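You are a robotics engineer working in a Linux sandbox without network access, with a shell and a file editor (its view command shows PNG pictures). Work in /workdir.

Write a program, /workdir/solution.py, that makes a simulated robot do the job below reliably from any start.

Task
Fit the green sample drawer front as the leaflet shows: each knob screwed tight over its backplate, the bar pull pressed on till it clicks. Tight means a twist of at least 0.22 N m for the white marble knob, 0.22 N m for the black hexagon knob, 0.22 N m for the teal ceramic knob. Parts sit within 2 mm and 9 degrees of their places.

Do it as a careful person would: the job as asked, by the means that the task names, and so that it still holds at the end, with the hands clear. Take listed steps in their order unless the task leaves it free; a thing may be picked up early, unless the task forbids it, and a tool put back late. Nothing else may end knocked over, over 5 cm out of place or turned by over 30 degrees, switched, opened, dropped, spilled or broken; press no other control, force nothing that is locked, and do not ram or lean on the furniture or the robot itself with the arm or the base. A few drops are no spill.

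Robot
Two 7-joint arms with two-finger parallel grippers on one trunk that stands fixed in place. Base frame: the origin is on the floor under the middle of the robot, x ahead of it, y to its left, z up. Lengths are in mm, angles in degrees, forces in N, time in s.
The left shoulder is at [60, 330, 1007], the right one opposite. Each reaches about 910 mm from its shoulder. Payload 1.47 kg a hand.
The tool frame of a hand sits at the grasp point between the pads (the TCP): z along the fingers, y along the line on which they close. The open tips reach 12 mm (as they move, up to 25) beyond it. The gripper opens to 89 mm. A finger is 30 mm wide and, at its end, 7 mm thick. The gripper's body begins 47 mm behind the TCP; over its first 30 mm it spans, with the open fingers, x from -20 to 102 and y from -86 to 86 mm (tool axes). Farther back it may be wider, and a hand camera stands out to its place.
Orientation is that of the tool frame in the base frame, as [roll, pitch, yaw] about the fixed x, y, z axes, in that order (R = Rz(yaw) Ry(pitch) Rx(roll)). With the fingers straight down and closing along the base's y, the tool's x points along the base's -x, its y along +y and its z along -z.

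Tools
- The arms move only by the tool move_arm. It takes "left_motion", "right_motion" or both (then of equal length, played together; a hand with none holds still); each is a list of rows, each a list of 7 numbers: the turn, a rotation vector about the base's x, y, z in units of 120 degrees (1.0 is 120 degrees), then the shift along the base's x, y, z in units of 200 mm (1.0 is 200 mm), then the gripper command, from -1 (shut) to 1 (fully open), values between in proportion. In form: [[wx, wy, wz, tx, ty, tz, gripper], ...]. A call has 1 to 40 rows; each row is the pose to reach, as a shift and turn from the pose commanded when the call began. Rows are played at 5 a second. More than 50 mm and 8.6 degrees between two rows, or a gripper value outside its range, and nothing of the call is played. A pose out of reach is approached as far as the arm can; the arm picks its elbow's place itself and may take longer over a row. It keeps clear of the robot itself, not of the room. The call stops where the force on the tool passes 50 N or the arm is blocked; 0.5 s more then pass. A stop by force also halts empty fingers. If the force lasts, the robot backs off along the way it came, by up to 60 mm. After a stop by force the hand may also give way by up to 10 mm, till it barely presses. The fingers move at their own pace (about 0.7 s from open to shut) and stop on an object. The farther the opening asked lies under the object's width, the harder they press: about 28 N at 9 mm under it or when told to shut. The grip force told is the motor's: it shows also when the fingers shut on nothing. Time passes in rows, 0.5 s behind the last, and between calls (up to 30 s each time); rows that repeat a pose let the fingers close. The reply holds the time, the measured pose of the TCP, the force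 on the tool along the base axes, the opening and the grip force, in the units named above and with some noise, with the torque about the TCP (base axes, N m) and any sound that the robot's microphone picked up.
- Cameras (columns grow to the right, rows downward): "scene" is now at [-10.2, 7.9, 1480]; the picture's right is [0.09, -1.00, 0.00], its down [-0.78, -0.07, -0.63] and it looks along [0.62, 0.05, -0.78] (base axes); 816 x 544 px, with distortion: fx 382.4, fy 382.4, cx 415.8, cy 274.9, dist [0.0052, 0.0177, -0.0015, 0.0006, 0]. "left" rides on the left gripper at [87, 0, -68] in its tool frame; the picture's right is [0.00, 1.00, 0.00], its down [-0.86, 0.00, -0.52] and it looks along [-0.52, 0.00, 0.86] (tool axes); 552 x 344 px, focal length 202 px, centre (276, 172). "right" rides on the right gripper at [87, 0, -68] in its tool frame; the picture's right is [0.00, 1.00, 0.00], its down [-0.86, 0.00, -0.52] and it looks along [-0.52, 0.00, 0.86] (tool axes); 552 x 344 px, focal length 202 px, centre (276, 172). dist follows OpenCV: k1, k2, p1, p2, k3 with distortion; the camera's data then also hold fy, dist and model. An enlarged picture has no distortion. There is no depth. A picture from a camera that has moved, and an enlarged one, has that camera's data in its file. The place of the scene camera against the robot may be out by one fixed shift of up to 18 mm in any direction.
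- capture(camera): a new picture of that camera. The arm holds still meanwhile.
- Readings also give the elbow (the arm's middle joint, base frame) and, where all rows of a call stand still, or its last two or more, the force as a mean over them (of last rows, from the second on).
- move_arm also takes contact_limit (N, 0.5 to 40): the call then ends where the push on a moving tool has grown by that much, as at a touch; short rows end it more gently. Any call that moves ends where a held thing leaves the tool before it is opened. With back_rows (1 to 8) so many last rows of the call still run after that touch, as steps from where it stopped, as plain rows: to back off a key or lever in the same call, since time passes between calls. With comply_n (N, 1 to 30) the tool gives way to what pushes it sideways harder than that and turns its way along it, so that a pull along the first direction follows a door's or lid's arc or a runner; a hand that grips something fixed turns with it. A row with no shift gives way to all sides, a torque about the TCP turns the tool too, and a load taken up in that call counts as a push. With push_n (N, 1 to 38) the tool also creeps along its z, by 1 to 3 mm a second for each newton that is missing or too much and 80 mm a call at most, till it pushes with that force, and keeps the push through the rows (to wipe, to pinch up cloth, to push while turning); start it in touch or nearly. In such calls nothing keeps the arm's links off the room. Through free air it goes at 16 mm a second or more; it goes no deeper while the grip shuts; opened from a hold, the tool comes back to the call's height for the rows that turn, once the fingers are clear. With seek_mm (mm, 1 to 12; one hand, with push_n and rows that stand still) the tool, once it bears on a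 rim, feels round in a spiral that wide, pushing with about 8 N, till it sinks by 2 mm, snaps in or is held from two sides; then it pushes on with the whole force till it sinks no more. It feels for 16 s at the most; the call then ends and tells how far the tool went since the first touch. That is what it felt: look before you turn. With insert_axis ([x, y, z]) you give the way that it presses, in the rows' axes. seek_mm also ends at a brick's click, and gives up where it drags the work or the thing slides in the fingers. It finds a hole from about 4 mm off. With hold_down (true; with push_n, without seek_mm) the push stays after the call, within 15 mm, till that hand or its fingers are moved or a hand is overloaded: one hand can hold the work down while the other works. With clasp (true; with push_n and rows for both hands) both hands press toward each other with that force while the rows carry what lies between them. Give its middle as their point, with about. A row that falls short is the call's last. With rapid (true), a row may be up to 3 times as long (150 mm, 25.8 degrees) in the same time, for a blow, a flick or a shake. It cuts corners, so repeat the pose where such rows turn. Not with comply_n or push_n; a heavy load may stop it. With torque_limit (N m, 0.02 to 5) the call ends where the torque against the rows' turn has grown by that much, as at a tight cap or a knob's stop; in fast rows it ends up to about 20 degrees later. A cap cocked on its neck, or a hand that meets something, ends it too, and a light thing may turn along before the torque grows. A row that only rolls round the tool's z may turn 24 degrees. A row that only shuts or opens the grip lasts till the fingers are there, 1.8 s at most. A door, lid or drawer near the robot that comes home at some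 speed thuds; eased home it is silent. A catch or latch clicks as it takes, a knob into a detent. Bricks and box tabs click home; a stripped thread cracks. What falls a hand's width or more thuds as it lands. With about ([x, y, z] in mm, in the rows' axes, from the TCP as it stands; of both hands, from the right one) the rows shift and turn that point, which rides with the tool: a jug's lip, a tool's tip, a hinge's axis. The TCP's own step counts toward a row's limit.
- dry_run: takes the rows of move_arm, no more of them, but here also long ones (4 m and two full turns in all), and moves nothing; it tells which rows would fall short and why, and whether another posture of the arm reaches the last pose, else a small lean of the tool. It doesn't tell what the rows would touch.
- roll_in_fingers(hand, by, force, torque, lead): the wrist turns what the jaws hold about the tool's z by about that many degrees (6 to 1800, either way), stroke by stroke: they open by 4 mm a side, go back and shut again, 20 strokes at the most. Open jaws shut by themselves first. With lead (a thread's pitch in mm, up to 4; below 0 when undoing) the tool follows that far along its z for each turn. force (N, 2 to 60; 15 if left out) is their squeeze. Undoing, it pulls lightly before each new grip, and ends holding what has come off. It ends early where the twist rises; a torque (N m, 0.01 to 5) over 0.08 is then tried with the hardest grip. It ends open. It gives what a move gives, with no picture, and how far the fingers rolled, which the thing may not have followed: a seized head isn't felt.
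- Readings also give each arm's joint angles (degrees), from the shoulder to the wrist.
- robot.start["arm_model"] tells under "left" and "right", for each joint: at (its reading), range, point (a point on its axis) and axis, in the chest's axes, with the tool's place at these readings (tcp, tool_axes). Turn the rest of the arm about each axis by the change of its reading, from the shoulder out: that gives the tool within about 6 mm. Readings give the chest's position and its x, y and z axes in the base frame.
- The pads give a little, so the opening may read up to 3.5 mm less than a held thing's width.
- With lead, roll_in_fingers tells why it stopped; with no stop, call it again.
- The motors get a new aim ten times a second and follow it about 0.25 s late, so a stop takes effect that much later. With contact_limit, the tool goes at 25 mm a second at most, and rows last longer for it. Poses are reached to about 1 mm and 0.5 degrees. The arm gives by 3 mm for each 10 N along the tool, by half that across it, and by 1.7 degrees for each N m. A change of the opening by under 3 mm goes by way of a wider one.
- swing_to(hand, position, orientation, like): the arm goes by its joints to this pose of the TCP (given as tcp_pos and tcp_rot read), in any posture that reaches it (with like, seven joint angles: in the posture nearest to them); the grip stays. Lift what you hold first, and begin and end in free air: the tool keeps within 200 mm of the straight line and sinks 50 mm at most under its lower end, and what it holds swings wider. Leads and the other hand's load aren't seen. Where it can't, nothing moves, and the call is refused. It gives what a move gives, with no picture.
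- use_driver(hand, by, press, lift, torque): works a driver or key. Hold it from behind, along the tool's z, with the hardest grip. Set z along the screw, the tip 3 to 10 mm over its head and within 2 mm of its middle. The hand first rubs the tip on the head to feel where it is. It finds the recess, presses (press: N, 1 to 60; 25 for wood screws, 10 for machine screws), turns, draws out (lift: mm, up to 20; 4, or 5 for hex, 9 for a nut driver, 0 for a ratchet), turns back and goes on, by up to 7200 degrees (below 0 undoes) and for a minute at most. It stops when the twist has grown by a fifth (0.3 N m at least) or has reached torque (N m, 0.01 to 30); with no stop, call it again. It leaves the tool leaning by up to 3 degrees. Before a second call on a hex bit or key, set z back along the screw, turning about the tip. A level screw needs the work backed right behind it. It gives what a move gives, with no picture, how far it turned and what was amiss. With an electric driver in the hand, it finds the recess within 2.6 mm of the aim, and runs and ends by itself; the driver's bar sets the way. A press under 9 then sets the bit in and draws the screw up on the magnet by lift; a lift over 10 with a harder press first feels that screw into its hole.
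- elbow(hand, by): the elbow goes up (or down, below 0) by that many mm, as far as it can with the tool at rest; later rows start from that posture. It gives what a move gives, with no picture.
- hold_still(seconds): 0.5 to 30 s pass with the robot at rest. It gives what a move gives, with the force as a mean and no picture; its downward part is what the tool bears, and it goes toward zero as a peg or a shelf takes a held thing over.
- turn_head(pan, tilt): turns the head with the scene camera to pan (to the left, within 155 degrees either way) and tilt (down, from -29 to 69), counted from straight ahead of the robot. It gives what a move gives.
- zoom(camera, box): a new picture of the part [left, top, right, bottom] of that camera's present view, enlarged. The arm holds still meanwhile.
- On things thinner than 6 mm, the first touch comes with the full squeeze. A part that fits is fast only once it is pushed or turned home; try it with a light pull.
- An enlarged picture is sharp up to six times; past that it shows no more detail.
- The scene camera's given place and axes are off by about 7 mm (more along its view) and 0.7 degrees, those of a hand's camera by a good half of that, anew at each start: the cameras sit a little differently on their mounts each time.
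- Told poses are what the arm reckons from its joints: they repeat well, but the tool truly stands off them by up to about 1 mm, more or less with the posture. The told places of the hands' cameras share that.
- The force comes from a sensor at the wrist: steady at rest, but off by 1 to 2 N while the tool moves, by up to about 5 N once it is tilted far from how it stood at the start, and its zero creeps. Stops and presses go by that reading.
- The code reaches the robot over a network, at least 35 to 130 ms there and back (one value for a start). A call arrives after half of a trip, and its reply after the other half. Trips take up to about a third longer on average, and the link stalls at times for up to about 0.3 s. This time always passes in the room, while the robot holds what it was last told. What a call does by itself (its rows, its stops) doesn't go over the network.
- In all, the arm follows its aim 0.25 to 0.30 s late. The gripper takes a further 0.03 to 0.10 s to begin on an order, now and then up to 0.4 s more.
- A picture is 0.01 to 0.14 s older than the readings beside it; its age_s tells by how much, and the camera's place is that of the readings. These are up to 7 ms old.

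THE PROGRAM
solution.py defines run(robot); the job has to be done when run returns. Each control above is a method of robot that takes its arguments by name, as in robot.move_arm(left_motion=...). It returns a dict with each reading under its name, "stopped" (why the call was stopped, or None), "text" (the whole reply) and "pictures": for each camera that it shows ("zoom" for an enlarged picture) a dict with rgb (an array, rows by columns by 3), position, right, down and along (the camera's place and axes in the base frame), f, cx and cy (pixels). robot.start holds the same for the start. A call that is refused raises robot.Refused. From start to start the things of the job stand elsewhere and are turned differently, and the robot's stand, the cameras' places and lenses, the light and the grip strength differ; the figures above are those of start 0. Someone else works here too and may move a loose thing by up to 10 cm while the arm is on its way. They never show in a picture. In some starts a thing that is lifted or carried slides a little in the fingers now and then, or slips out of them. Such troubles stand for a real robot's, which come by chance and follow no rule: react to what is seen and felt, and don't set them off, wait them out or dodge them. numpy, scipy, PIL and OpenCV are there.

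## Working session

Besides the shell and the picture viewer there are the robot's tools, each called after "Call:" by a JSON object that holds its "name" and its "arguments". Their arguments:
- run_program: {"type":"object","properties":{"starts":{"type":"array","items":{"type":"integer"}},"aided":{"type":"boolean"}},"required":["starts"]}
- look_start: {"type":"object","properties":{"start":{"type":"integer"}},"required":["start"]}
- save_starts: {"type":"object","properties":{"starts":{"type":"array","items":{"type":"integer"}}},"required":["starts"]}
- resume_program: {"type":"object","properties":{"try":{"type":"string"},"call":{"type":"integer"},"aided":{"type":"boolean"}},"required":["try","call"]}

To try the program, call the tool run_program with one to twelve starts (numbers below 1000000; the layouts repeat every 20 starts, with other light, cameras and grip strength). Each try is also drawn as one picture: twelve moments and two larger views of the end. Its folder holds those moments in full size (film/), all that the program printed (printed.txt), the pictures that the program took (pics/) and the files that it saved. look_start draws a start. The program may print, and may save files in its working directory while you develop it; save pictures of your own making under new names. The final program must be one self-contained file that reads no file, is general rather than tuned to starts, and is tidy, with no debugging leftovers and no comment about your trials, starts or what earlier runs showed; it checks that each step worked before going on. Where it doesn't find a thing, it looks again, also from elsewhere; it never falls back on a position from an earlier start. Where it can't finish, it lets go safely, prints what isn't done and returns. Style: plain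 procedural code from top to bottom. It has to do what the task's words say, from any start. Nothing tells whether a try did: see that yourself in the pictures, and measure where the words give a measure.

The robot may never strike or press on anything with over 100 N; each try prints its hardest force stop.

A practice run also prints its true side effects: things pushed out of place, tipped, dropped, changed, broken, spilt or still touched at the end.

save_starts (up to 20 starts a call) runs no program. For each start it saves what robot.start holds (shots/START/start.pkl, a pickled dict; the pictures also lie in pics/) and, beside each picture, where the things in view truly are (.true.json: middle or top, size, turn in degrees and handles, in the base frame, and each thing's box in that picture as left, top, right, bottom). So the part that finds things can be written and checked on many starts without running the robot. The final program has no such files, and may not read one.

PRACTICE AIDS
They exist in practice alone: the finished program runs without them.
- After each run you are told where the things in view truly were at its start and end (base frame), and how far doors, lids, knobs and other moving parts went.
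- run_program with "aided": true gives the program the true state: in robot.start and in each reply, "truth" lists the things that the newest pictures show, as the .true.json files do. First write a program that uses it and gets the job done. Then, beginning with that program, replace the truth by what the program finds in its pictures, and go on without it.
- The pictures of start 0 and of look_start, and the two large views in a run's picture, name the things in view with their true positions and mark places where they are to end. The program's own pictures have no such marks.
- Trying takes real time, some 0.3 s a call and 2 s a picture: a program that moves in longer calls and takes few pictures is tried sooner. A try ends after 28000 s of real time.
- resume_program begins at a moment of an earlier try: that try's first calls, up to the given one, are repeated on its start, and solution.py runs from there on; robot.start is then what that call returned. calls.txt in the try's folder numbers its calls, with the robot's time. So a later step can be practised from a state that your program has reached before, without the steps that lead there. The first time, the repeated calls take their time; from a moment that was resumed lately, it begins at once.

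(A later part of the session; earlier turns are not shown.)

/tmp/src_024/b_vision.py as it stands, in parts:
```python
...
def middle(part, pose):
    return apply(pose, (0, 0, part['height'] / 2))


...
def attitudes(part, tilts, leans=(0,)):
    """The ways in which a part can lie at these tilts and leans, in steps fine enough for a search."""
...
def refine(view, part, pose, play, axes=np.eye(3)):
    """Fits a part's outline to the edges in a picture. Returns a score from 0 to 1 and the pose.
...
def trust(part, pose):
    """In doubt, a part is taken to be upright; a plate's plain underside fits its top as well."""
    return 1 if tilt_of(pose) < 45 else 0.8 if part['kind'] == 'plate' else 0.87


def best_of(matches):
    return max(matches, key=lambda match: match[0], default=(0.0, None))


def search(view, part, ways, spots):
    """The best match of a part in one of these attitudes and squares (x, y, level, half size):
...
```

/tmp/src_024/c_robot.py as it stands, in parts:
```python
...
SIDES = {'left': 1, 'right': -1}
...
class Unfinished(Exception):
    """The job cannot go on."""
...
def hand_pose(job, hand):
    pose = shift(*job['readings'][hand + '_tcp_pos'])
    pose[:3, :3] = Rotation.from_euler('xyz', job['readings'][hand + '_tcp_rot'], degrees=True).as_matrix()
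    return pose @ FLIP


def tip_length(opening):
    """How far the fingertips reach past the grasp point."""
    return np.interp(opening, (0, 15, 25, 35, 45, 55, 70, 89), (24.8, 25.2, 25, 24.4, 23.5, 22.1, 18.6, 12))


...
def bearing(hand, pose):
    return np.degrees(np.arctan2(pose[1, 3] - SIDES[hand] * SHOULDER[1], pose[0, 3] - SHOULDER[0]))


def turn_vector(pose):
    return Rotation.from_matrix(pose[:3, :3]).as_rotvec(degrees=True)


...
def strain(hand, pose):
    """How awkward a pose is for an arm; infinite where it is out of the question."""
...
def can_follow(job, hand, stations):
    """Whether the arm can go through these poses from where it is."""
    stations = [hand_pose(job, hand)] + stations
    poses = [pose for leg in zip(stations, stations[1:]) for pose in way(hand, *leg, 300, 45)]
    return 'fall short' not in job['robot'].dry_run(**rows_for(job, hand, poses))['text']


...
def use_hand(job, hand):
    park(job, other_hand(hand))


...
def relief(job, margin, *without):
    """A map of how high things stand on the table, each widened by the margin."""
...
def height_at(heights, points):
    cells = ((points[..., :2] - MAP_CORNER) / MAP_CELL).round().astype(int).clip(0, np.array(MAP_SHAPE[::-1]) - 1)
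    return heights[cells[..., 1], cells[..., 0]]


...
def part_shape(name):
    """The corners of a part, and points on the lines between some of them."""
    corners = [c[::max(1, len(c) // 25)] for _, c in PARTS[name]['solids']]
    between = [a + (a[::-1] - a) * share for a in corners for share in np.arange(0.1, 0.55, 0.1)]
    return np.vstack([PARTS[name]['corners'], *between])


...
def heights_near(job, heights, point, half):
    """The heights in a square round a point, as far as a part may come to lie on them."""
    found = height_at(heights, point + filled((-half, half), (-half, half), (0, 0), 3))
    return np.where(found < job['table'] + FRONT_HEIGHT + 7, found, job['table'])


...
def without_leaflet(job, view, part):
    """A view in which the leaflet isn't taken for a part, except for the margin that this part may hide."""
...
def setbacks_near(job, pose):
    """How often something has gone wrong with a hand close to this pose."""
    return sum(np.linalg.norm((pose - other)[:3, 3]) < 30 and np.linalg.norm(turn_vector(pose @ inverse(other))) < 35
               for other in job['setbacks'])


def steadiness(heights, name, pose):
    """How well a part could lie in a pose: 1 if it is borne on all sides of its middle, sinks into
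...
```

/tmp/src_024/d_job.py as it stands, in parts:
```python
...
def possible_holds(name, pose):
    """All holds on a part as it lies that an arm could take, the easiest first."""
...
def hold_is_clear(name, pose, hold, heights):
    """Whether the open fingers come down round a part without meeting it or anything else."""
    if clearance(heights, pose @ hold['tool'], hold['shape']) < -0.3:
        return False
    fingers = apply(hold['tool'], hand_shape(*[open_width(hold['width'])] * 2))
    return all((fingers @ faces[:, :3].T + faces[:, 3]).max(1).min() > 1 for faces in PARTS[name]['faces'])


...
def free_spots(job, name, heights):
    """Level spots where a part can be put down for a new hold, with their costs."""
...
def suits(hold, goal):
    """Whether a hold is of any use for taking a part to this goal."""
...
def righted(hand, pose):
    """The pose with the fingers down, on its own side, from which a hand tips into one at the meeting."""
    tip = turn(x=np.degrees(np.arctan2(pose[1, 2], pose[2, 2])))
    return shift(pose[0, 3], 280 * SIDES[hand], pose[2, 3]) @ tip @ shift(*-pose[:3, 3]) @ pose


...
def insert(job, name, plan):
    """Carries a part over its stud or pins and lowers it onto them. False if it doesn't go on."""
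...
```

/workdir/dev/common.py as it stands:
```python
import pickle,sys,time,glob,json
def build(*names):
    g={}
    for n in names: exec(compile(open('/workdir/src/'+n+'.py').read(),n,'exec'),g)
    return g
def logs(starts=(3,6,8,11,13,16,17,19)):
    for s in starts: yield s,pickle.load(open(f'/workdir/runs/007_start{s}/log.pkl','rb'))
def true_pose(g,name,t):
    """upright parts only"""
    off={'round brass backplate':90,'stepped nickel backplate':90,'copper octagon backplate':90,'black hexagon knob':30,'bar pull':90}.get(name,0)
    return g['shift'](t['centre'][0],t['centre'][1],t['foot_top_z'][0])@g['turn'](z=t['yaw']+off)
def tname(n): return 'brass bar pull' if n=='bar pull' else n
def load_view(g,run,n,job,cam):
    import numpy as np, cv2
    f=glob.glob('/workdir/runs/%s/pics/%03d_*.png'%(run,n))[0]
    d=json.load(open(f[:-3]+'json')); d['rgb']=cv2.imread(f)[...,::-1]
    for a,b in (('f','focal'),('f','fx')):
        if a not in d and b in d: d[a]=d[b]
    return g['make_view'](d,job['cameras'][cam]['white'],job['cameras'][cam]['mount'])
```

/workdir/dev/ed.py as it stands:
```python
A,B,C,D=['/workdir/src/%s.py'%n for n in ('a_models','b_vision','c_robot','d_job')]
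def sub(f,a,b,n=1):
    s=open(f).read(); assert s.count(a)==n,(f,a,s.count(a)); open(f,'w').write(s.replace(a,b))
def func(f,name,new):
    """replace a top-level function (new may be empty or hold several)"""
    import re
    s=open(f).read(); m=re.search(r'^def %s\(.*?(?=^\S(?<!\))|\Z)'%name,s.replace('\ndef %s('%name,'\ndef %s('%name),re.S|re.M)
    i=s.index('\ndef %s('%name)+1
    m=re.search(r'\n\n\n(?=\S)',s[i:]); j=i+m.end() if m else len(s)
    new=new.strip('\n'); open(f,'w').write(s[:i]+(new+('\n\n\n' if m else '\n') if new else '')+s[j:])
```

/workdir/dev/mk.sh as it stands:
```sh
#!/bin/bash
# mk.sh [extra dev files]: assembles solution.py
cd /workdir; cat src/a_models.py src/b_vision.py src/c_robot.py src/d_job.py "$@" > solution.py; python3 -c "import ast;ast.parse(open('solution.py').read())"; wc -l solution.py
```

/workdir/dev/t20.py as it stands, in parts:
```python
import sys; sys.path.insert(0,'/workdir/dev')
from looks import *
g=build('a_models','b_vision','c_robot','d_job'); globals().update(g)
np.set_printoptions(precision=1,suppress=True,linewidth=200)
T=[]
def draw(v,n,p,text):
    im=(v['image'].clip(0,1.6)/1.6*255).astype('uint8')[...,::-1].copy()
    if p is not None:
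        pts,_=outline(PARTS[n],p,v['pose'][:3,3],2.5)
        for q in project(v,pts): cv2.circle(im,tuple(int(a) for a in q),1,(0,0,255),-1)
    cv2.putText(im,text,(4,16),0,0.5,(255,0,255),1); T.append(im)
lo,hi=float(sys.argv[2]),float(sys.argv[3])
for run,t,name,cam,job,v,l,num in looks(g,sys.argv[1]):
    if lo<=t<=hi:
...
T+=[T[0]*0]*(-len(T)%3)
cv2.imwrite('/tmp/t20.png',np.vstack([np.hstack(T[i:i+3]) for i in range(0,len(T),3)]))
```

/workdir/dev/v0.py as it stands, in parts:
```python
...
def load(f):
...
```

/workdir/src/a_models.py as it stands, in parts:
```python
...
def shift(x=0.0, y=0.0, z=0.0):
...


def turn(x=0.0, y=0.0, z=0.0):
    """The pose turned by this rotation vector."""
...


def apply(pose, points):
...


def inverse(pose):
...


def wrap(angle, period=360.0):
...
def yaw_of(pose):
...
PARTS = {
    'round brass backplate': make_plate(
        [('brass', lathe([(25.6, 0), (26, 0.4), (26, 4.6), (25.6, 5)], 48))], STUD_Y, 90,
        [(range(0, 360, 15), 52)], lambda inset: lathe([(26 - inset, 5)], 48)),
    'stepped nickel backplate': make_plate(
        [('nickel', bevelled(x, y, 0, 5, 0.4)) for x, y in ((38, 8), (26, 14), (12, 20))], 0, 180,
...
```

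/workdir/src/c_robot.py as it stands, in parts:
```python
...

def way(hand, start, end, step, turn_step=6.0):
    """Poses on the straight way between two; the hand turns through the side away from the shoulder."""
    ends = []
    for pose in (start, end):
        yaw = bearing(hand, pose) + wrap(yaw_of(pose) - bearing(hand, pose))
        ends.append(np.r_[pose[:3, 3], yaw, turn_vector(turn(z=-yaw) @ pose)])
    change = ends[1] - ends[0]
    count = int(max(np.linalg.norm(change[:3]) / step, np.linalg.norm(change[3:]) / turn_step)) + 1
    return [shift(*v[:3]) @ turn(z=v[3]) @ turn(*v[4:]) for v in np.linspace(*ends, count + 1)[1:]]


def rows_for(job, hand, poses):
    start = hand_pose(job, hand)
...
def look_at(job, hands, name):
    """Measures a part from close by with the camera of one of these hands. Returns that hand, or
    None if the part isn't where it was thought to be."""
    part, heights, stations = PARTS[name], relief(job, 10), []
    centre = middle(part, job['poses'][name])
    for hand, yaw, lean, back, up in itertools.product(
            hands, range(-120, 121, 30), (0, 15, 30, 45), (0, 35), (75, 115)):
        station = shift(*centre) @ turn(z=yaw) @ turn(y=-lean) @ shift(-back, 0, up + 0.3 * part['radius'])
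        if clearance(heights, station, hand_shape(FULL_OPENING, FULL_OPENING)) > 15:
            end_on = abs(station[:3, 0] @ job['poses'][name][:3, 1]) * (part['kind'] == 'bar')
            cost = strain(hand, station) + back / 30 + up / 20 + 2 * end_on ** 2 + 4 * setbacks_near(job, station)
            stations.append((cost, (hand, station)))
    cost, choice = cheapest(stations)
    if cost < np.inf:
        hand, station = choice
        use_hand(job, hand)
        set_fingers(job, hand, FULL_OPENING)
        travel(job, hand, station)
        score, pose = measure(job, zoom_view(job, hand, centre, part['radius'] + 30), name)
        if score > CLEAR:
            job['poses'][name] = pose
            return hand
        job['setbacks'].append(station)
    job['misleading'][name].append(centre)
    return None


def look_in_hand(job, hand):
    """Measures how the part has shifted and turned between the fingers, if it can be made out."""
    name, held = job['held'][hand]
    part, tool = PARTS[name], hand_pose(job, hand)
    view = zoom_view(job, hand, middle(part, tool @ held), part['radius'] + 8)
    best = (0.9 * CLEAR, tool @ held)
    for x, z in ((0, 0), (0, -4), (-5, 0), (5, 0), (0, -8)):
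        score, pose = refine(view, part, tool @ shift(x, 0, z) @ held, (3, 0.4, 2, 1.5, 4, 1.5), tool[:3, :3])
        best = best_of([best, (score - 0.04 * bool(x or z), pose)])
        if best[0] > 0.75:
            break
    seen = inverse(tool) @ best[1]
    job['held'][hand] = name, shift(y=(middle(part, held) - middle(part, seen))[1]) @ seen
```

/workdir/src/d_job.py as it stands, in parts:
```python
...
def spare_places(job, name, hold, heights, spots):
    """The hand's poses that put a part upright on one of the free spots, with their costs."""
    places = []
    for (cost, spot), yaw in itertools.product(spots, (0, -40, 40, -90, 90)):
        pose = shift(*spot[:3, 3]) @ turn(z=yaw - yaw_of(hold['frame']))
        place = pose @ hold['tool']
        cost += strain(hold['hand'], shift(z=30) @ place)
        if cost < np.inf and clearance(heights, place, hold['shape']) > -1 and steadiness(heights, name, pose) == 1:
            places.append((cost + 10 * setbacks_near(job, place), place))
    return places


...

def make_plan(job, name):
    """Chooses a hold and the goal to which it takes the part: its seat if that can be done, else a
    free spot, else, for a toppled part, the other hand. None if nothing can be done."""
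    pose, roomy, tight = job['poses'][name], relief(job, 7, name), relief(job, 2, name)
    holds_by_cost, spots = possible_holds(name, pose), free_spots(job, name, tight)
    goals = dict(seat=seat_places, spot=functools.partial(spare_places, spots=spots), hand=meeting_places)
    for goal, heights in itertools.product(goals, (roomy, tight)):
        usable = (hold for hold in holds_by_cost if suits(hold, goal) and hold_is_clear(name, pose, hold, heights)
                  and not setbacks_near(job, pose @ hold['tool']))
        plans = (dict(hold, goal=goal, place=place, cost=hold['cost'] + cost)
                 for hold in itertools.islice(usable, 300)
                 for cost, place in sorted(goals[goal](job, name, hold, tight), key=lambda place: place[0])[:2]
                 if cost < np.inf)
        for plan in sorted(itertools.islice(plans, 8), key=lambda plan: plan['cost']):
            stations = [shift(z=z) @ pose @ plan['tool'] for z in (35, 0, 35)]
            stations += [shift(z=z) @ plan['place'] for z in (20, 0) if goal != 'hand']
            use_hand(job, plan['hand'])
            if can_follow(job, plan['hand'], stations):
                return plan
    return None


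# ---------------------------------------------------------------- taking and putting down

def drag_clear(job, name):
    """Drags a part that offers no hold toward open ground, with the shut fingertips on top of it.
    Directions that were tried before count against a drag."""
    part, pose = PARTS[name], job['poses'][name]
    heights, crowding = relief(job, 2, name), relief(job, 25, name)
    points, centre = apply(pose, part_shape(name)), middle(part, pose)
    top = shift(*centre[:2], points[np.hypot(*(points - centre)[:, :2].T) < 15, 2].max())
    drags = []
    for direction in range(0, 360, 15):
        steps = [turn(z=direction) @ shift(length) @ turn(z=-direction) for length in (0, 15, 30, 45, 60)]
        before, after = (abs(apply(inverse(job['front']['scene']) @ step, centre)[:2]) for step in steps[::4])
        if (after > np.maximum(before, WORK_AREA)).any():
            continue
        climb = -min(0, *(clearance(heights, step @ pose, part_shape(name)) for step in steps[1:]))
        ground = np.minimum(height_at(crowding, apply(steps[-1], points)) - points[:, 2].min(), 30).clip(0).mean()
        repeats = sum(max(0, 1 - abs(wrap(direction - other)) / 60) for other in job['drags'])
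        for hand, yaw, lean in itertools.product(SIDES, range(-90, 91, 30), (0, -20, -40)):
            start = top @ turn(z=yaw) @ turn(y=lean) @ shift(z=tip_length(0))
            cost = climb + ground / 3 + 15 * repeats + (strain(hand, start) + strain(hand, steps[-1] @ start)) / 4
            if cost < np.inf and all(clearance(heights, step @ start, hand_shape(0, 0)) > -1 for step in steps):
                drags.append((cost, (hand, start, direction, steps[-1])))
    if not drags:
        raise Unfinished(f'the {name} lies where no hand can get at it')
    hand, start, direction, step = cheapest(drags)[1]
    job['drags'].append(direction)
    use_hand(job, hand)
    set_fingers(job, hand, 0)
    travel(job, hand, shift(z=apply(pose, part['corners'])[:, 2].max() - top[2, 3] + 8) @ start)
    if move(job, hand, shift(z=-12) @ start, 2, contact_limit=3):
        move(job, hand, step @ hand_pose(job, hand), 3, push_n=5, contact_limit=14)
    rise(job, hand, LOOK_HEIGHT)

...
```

```bash
cd /workdir && grep -c "^refused" runs/024_start*/detail.txt runs/022_start*/detail.txt | tr '\n' ' '; echo; grep -n "^refused\|make_plan.*NONE\|look_at teal" runs/024_start38/detail.txt | cut -c1-160; cat > dev/t23.py <<'EOF'
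import sys; sys.path.insert(0,'/workdir/dev')
from common import *
g=build('a_models','b_vision','c_robot','d_job'); globals().update(g)
np.set_printoptions(precision=1,suppress=True,linewidth=200)
fs=sorted(glob.glob('/workdir/runs/024_start38/job_*.pkl'))
job=pickle.load(open([f for f in fs if float(f[-11:-4])<890][-1],'rb')); name='teal ceramic knob'
print(job['leaflet'][:3,3],yaw_of(job['leaflet']),len(job['setbacks']))
for p in ((803.6,-281.9,738.4),(806.8,-283.9,738.4),(807.3,-284,738.6),(803.6,-281.9,739)):
    pose=job['poses'][name]=shift(*p)
    H=possible_holds(name,pose)
    for m in (7,2):
        h=relief(job,m,name)
        c=[x for x in H if hold_is_clear(name,pose,x,h)]
        print(p,m,len(H),len(c),{gl:sum(suits(x,gl) for x in c) for gl in ('seat','spot','hand')},[(x['lean'],round(yaw_of(pose@x['tool'])),round(x['cost'],1)) for x in c[:5]])
EOF
python3 dev/t23.py
```

```text
runs/024_start32/detail.txt:0 runs/024_start33/detail.txt:0 runs/024_start34/detail.txt:0 runs/024_start35/detail.txt:0 runs/024_start36/detail.txt:0 runs/024_start37/detail.txt:0 runs/024_start38/detail.txt:32 runs/024_start39/detail.txt:0 runs/024_start40/detail.txt:0 runs/024_start41/detail.txt:0 runs/024_start42/detail.txt:0 runs/024_start43/detail.txt:0 runs/022_start20/detail.txt:0 runs/022_start21/detail.txt:0 runs/022_start22/detail.txt:0 runs/022_start23/detail.txt:0 runs/022_start24/detail.txt:0 runs/022_start25/detail.txt:0 runs/022_start26/detail.txt:0 runs/022_start27/detail.txt:0 runs/022_start28/detail.txt:0 runs/022_start29/detail.txt:0 runs/022_start30/detail.txt:0 runs/022_start31/detail.txt:0 
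363:[ 864  0.5] look_at teal c right 0.90 [ 714.5 -246.9  736. ] err [-1.5 -0.  -4. ] tilt 0.4/0 yaw 0.0
381:[ 892  0.7] look_at teal c right 0.99 [ 803.6 -281.9  738.4] err [-0.4 -0.9 -1.6] tilt 0.0/0 yaw 0.0
382:refused right [ 800.6 -284.6  775.3] yaw -138 tilt 15 -> [593.2 -67.9 799.9] yaw 40 tilt 15
383:refused right [ 800.6 -284.6  775.3] yaw -138 tilt 15 -> [593.1 -87.9 799.9] yaw 40 tilt 15
384:refused right [ 801.4 -285.2  775.3] yaw -123 tilt 15 -> [593.2 -67.9 799.9] yaw 40 tilt 15
385:refused right [ 801.4 -285.2  775.3] yaw -123 tilt 15 -> [593.1 -87.9 799.9] yaw 40 tilt 15
386:refused right [ 799.7 -285.4  774.9] yaw -138 tilt 20 -> [574.1 -67.  799.5] yaw 40 tilt 20
387:refused right [ 799.7 -285.4  774.9] yaw -138 tilt 20 -> [574.1 -87.  799.5] yaw 40 tilt 20
388:refused right [ 800.7 -286.3  774.9] yaw -123 tilt 20 -> [574.1 -67.  799.5] yaw 40 tilt 20
389:refused right [ 800.7 -286.3  774.9] yaw -123 tilt 20 -> [574.1 -87.  799.5] yaw 40 tilt 20
390:refused right [ 800.6 -284.6  775.3] yaw -138 tilt 15 -> [593.2 -67.9 799.9] yaw 40 tilt 15
391:refused right [ 800.6 -284.6  775.3] yaw -138 tilt 15 -> [593.1 -87.9 799.9] yaw 40 tilt 15
392:refused right [ 801.4 -285.2  775.3] yaw -123 tilt 15 -> [593.2 -67.9 799.9] yaw 40 tilt 15
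393:refused right [ 801.4 -285.2  775.3] yaw -123 tilt 15 -> [593.1 -87.9 799.9] yaw 40 tilt 15
394:refused right [ 799.7 -285.4  774.9] yaw -138 tilt 20 -> [574.1 -67.  799.5] yaw 40 tilt 20
395:refused right [ 799.7 -285.4  774.9] yaw -138 tilt 20 -> [574.1 -87.  799.5] yaw 40 tilt 20
396:refused right [ 800.7 -286.3  774.9] yaw -123 tilt 20 -> [574.1 -67.  799.5] yaw 40 tilt 20
397:refused right [ 800.7 -286.3  774.9] yaw -123 tilt 20 -> [574.1 -87.  799.5] yaw 40 tilt 20
398:[ 892  2.2] make_plan NONE
417:[ 932  0.7] look_at teal c right 0.99 [ 806.8 -283.9  738.4] err [-0.2 -0.9 -1.6] tilt 0.1/0 yaw 0.0
418:refused right [ 804.  -286.7  775.3] yaw -135 tilt 15 -> [593.2 -67.9 799.9] yaw 40 tilt 15
419:refused right [ 804.  -286.7  775.3] yaw -135 tilt 15 -> [593.1 -87.9 799.9] yaw 40 tilt 15
420:refused right [ 803.1 -287.6  774.9] yaw -135 tilt 20 -> [574.1 -67.  799.5] yaw 40 tilt 20
421:refused right [ 803.1 -287.6  774.9] yaw -135 tilt 20 -> [574.1 -87.  799.5] yaw 40 tilt 20
422:refused right [ 804.2 -288.5  774.9] yaw -120 tilt 20 -> [574.1 -67.  799.5] yaw 40 tilt 20
423:refused right [ 804.2 -288.5  774.9] yaw -120 tilt 20 -> [574.1 -87.  799.5] yaw 40 tilt 20
424:refused right [ 802.2 -288.5  774.4] yaw -135 tilt 25 -> [576.6 -90.4 799. ] yaw -0 tilt 25
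425:refused right [ 802.2 -288.5  774.4] yaw -135 tilt 25 -> [575.1 -86.2 799. ] yaw 40 tilt 25
426:refused right [ 804.  -286.7  775.3] yaw -135 tilt 15 -> [593.2 -67.9 799.9] yaw 40 tilt 15
427:refused right [ 804.  -286.7  775.3] yaw -135 tilt 15 -> [593.1 -87.9 799.9] yaw 40 tilt 15
428:refused right [ 803.1 -287.6  774.9] yaw -135 tilt 20 -> [574.1 -67.  799.5] yaw 40 tilt 20
429:refused right [ 803.1 -287.6  774.9] yaw -135 tilt 20 -> [574.1 -87.  799.5] yaw 40 tilt 20
430:refused right [ 804.2 -288.5  774.9] yaw -120 tilt 20 -> [574.1 -67.  799.5] yaw 40 tilt 20
431:refused right [ 804.2 -288.5  774.9] yaw -120 tilt 20 -> [574.1 -87.  799.5] yaw 40 tilt 20
432:refused right [ 802.2 -288.5  774.4] yaw -135 tilt 25 -> [576.6 -90.4 799. ] yaw -0 tilt 25
433:refused right [ 802.2 -288.5  774.4] yaw -135 tilt 25 -> [575.1 -86.2 799. ] yaw 40 tilt 25
434:[ 932  2.1] make_plan NONE
453:[ 968  0.6] look_at teal c right 0.99 [ 807.3 -284.   738.6] err [ 0.3 -1.  -1.4] tilt 0.0/0 yaw 0.0
469:[ 993  0.5] look_at teal c right 0.99 [ 807.2 -284.   738.5] err [ 0.2 -1.  -1.5] tilt 0.0/0 yaw 0.0
492:[1031  0.5] look_at teal c right 0.81 [ 745.6 -242.2  771.9] err [ 0.6 -0.1 -1.1] tilt 179.6/180 yaw 0.0
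542:[1117  0.6] look_at teal c right 0.93 [588.8 -50.5 763.6] err [-0.2 -0.5 -0.4] tilt 0.1/0 yaw 0.0
596:[1182  0.5] look_at teal c right 0.95 [600.4 -64.4 763.3] err [ 0.5 -0.4 -0.7] tilt 0.3/0 yaw 0.0
[826.3 -11.4 739. ] -19.861464013871338 2
(803.6, -281.9, 738.4) 7 3512 324 {'seat': 0, 'spot': np.int64(324), 'hand': 4} [(20, -135, np.float64(6.5)), (15, -135, np.float64(6.6)), (20, -120, np.float64(7.0)), (15, -120, np.float64(7.2)), (25, -135, np.float64(7.2))]
(803.6, -281.9, 738.4) 2 3512 413 {'seat': 0, 'spot': np.int64(413), 'hand': 6} [(20, -135, np.float64(6.5)), (15, -135, np.float64(6.6)), (20, -150, np.float64(7.0)), (20, -120, np.float64(7.0)), (15, -120, np.float64(7.2))]
(806.8, -283.9, 738.4) 7 3382 299 {'seat': 0, 'spot': np.int64(299), 'hand': 4} [(20, -135, np.float64(6.7)), (15, -135, np.float64(6.9)), (25, -135, np.float64(7.3)), (20, -120, np.float64(7.3)), (15, -120, np.float64(7.5))]
(806.8, -283.9, 738.4) 2 3382 394 {'seat': 0, 'spot': np.int64(394), 'hand': 7} [(20, -135, np.float64(6.7)), (15, -135, np.float64(6.9)), (25, -135, np.float64(7.3)), (20, -120, np.float64(7.3)), (15, -120, np.float64(7.5))]
(807.3, -284, 738.6) 7 3361 302 {'seat': 0, 'spot': np.int64(302), 'hand': 4} [(20, -135, np.float64(6.7)), (15, -135, np.float64(6.9)), (25, -135, np.float64(7.3)), (20, -120, np.float64(7.4)), (15, -120, np.float64(7.6))]
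(807.3, -284, 738.6) 2 3361 388 {'seat': 0, 'spot': np.int64(388), 'hand': 6} [(20, -135, np.float64(6.7)), (15, -135, np.float64(6.9)), (25, -135, np.float64(7.3)), (20, -120, np.float64(7.4)), (15, -120, np.float64(7.6))]
(803.6, -281.9, 739) 7 3512 333 {'seat': 0, 'spot': np.int64(333), 'hand': 4} [(20, -135, np.float64(6.5)), (15, -135, np.float64(6.6)), (20, -120, np.float64(7.0)), (15, -120, np.float64(7.2)), (25, -135, np.float64(7.2))]
(803.6, -281.9, 739) 2 3512 422 {'seat': 0, 'spot': np.int64(422), 'hand': 6} [(20, -135, np.float64(6.5)), (15, -135, np.float64(6.6)), (20, -150, np.float64(7.0)), (20, -120, np.float64(7.0)), (15, -120, np.float64(7.2))]
```

```bash
cd /workdir && python3 - <<'EOF'
import sys; sys.path.insert(0,'dev')
from ed import *
func(C,'way','''
def way(hand, start, end, step, turn_step=6.0):
    """Poses on the straight way between two. The hand leans over the shortest way, and rolls
    through the side away from the shoulder."""
    ends = []
    for pose in (start, end):
        yaw = bearing(hand, pose) + wrap(yaw_of(pose) - bearing(hand, pose))
        ends.append(np.r_[pose[:3, 3], yaw, turn_vector(pose @ turn(z=-yaw))])
    change = ends[1] - ends[0]
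    count = int(max(np.linalg.norm(change[:3]) / step, np.linalg.norm(change[3:]) / turn_step)) + 1
    return [shift(*v[:3]) @ turn(*v[4:]) @ turn(z=v[3]) for v in np.linspace(*ends, count + 1)[1:]]
''')
func(C,'setbacks_near','''
def count_near(poses, pose):
    """How many of these poses of a hand are close to this one."""
    return sum(np.linalg.norm((pose - other)[:3, 3]) < 30 and np.linalg.norm(turn_vector(pose @ inverse(other))) < 35
               for other in poses)
''')
sub(C,"""            cost = strain(hand, station) + back / 30 + up / 20 + 2 * end_on ** 2 + 4 * setbacks_near(job, station)
            stations.append((cost, (hand, station)))
""","""            cost = strain(hand, station) + back / 30 + up / 20 + 2 * end_on ** 2
            stations.append((cost + 4 * count_near(job['setbacks'], station), (hand, station)))
""")
sub(D,"setbacks_near(job, place)","count_near(job['setbacks'], place)",2)
func(D,'make_plan','''
def make_plan(job, name):
    """Chooses a hold and the goal to which it takes the part: its seat if that can be done, else a
    free spot, else, for a toppled part, the other hand. None if nothing can be done."""
    pose, roomy, tight = job['poses'][name], relief(job, 7, name), relief(job, 2, name)
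    holds_by_cost, spots = possible_holds(name, pose), free_spots(job, name, tight)
    goals = dict(seat=seat_places, spot=functools.partial(spare_places, spots=spots), hand=meeting_places)
    for goal, heights in itertools.product(goals, (roomy, tight)):
        avoided = list(job['setbacks'])
        usable = (hold for hold in holds_by_cost if suits(hold, goal) and hold_is_clear(name, pose, hold, heights)
                  and not count_near(avoided, pose @ hold['tool']))
        plans = (dict(hold, goal=goal, place=place, cost=hold['cost'] + cost)
                 for hold in itertools.islice(usable, 300)
                 for cost, place in sorted(goals[goal](job, name, hold, tight), key=lambda place: place[0])[:2]
                 if cost < np.inf)
        while batch := sorted(itertools.islice(plans, 8), key=lambda plan: plan['cost']):
            for plan in batch:
                stations = [shift(z=z) @ pose @ plan['tool'] for z in (35, 0, 35)]
                stations += [shift(z=z) @ plan['place'] for z in (20, 0) if goal != 'hand']
                use_hand(job, plan['hand'])
                if can_follow(job, plan['hand'], stations):
                    return plan
                avoided.append(pose @ plan['tool'])
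    return None
''')
sub(D,"""    Directions that were tried before count against a drag.\"\"\"
""","""    Directions that were tried before count against a drag. If there is none, all holds are allowed
    again, and the next look is from elsewhere.\"\"\"
""")
sub(D,"start = top @ turn(z=yaw) @ turn(y=lean) @ shift(z=tip_length(0))","start = top @ turn(z=yaw) @ turn(y=lean) @ shift(14 * bool(lean), 0, tip_length(0))")
sub(D,"""        raise Unfinished(f'the {name} lies where no hand can get at it')
""","""        job['setbacks'] = [hand_pose(job, hand) for hand in SIDES]
        return
""")
sub(C,"((0, 0), (0, -4), (-5, 0), (5, 0), (0, -8))","((0, 0), (0, -4), (-5, 0), (5, 0), (0, -8), (0, -12))")
func(C,'measure','''
def lift_out(heights, name, pose, eye):
    """Slides a part that was measured a little too deep back along the line of sight, onto what bears it."""
    points = apply(pose, part_shape(name))
    lowest = points[points[:, 2] < points[:, 2].min() + 1.5]
    sunk = np.median(height_at(heights, lowest) - lowest[:, 2]) - 1
    sight = eye - middle(PARTS[name], pose)
    return shift(*sight * sunk / sight[2]) @ pose if 0 < sunk < 4 else pose


def measure(job, view, name):
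    """The score and the pose of a part near its noted place, however it lies there."""
    part, expected, heights = PARTS[name], job['poses'][name], relief(job, 1, name)
    centre, view = middle(part, expected), without_leaflet(job, view, part)
    levels, counts = np.unique(heights_near(job, heights, centre, 45), return_counts=True)
    spots = [(*centre[:2], level, 30) for level in levels[counts > 0.03 * counts.sum()]]
    hole_turns = range(0, 90, 15) if part['period'] == 90 else (0,)
    matches = []
    for leans in ((0,), part['leans']):
        found = [match for match in [search(view, part, attitudes(part, part['rests'], leans), spots)] if match[0]]
        for start, yaw in itertools.product([expected] + [pose for _, pose in found], hole_turns):
            score, pose = refine(view, part, start @ turn(z=yaw), (5, 5, 6, 15, 15, 15))
            found.append((0.97 * score * trust(part, pose), pose))
        matches += [(score * steadiness(heights, name, pose), pose) for score, pose in found]
        if best_of(matches)[0] > (0.85 if part['kind'] == 'plate' else 0.65):
            break
    score, pose = best_of(matches)
    return score, lift_out(heights, name, pose, view['pose'][:3, 3])
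''')
EOF
python3 --version; dev/mk.sh; python3 dev/lint.py; python3 dev/t20.py 024_start38 150 160 | cut -c1-150;  python3 dev/t20.py 024_start41 200 215 | cut -c1-150
cat > /tmp/w.py <<'EOF'
import sys; sys.path.insert(0,'/workdir/dev')
from common import *
g=build('a_models','b_vision','c_robot','d_job'); globals().update(g)
old={}
for n in ('a_models','b_vision','c_robot','d_job'): exec(open('/tmp/src_024/%s.py'%n).read(),old)
worst=0;dev=0
for hand in SIDES:
  for lean,spin in itertools.product((85,65),(0,45,90)):
    p=shift(490,0,870)@turn(z=-90*SIDES[hand])@turn(y=-lean)@turn(z=spin*SIDES[hand]); r=righted(hand,p)
    a,b=way(hand,r,p,18),old['way'](hand,r,p,18)
    print(hand,lean,spin,len(a),len(b),'dev %.1f'%max(np.linalg.norm(turn_vector(x@inverse(y))) for x,y in zip(a,b)) if len(a)==len(b) else '', 'step %.1f'%max(np.linalg.norm(turn_vector(x@inverse(y))) for x,y in zip(a,a[1:])))
rng=np.random.default_rng(0)
for k in range(3000):
    P=[shift(*rng.uniform((400,-300,800),(800,300,900)))@turn(z=rng.uniform(-180,180))@turn(y=rng.uniform(-70,37))@turn(x=rng.uniform(-30,30)) for _ in range(2)]
    a=[P[0]]+way('left',*P,40); worst=max(worst,max(np.linalg.norm(turn_vector(x@inverse(y))) for x,y in zip(a,a[1:]))); dev=max(dev,abs(a[-1]-P[1]).max())
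print(worst,dev)
EOF
python3 /tmp/w.py
```

```text
Python 3.13.15
1596 solution.py
unused top: ['run']
dups set()
024_start38 156.0 112 0.91 [670.9 279.7 751.6] 22.9 | round  left 0.89 [670.9 280.7 749.3] err [-0.1 -0.3 -0.9] tilt 23.0/23 yaw 39.0
024_start41 209.0 166 0.76 [649.    1.7 766. ] 1.4 | steppe left 0.89 [648.3   2.1 762. ] err [ 0.4  1.1 -2. ] tilt 1.4/0 yaw 0.2
left 85 0 16 16 dev 0.0 step 5.3
left 85 45 16 16 dev 0.0 step 5.3
left 85 90 16 16 dev 0.0 step 5.3
left 65 0 16 16 dev 0.0 step 4.1
left 65 45 16 16 dev 0.0 step 4.1
left 65 90 16 16 dev 0.0 step 4.1
right 85 0 16 16 dev 0.0 step 5.3
right 85 45 16 16 dev 0.0 step 5.3
right 85 90 16 16 dev 0.0 step 5.3
right 65 0 16 16 dev 0.0 step 4.1
right 65 45 16 16 dev 0.0 step 4.1
right 65 90 16 16 dev 0.0 step 4.1
6.769304868367627 7.771561172376096e-16
```

```bash
cd /workdir && ls && dev/mk.sh && python3 dev/lint.py; wc -l solution.py; ls runs | tail -5
```

```text
dev
pics
runs
shots
solution.py
src
start0
1596 solution.py
unused top: ['run']
dups set()
1596 solution.py
024_start39
024_start40
024_start41
024_start42
024_start43
```

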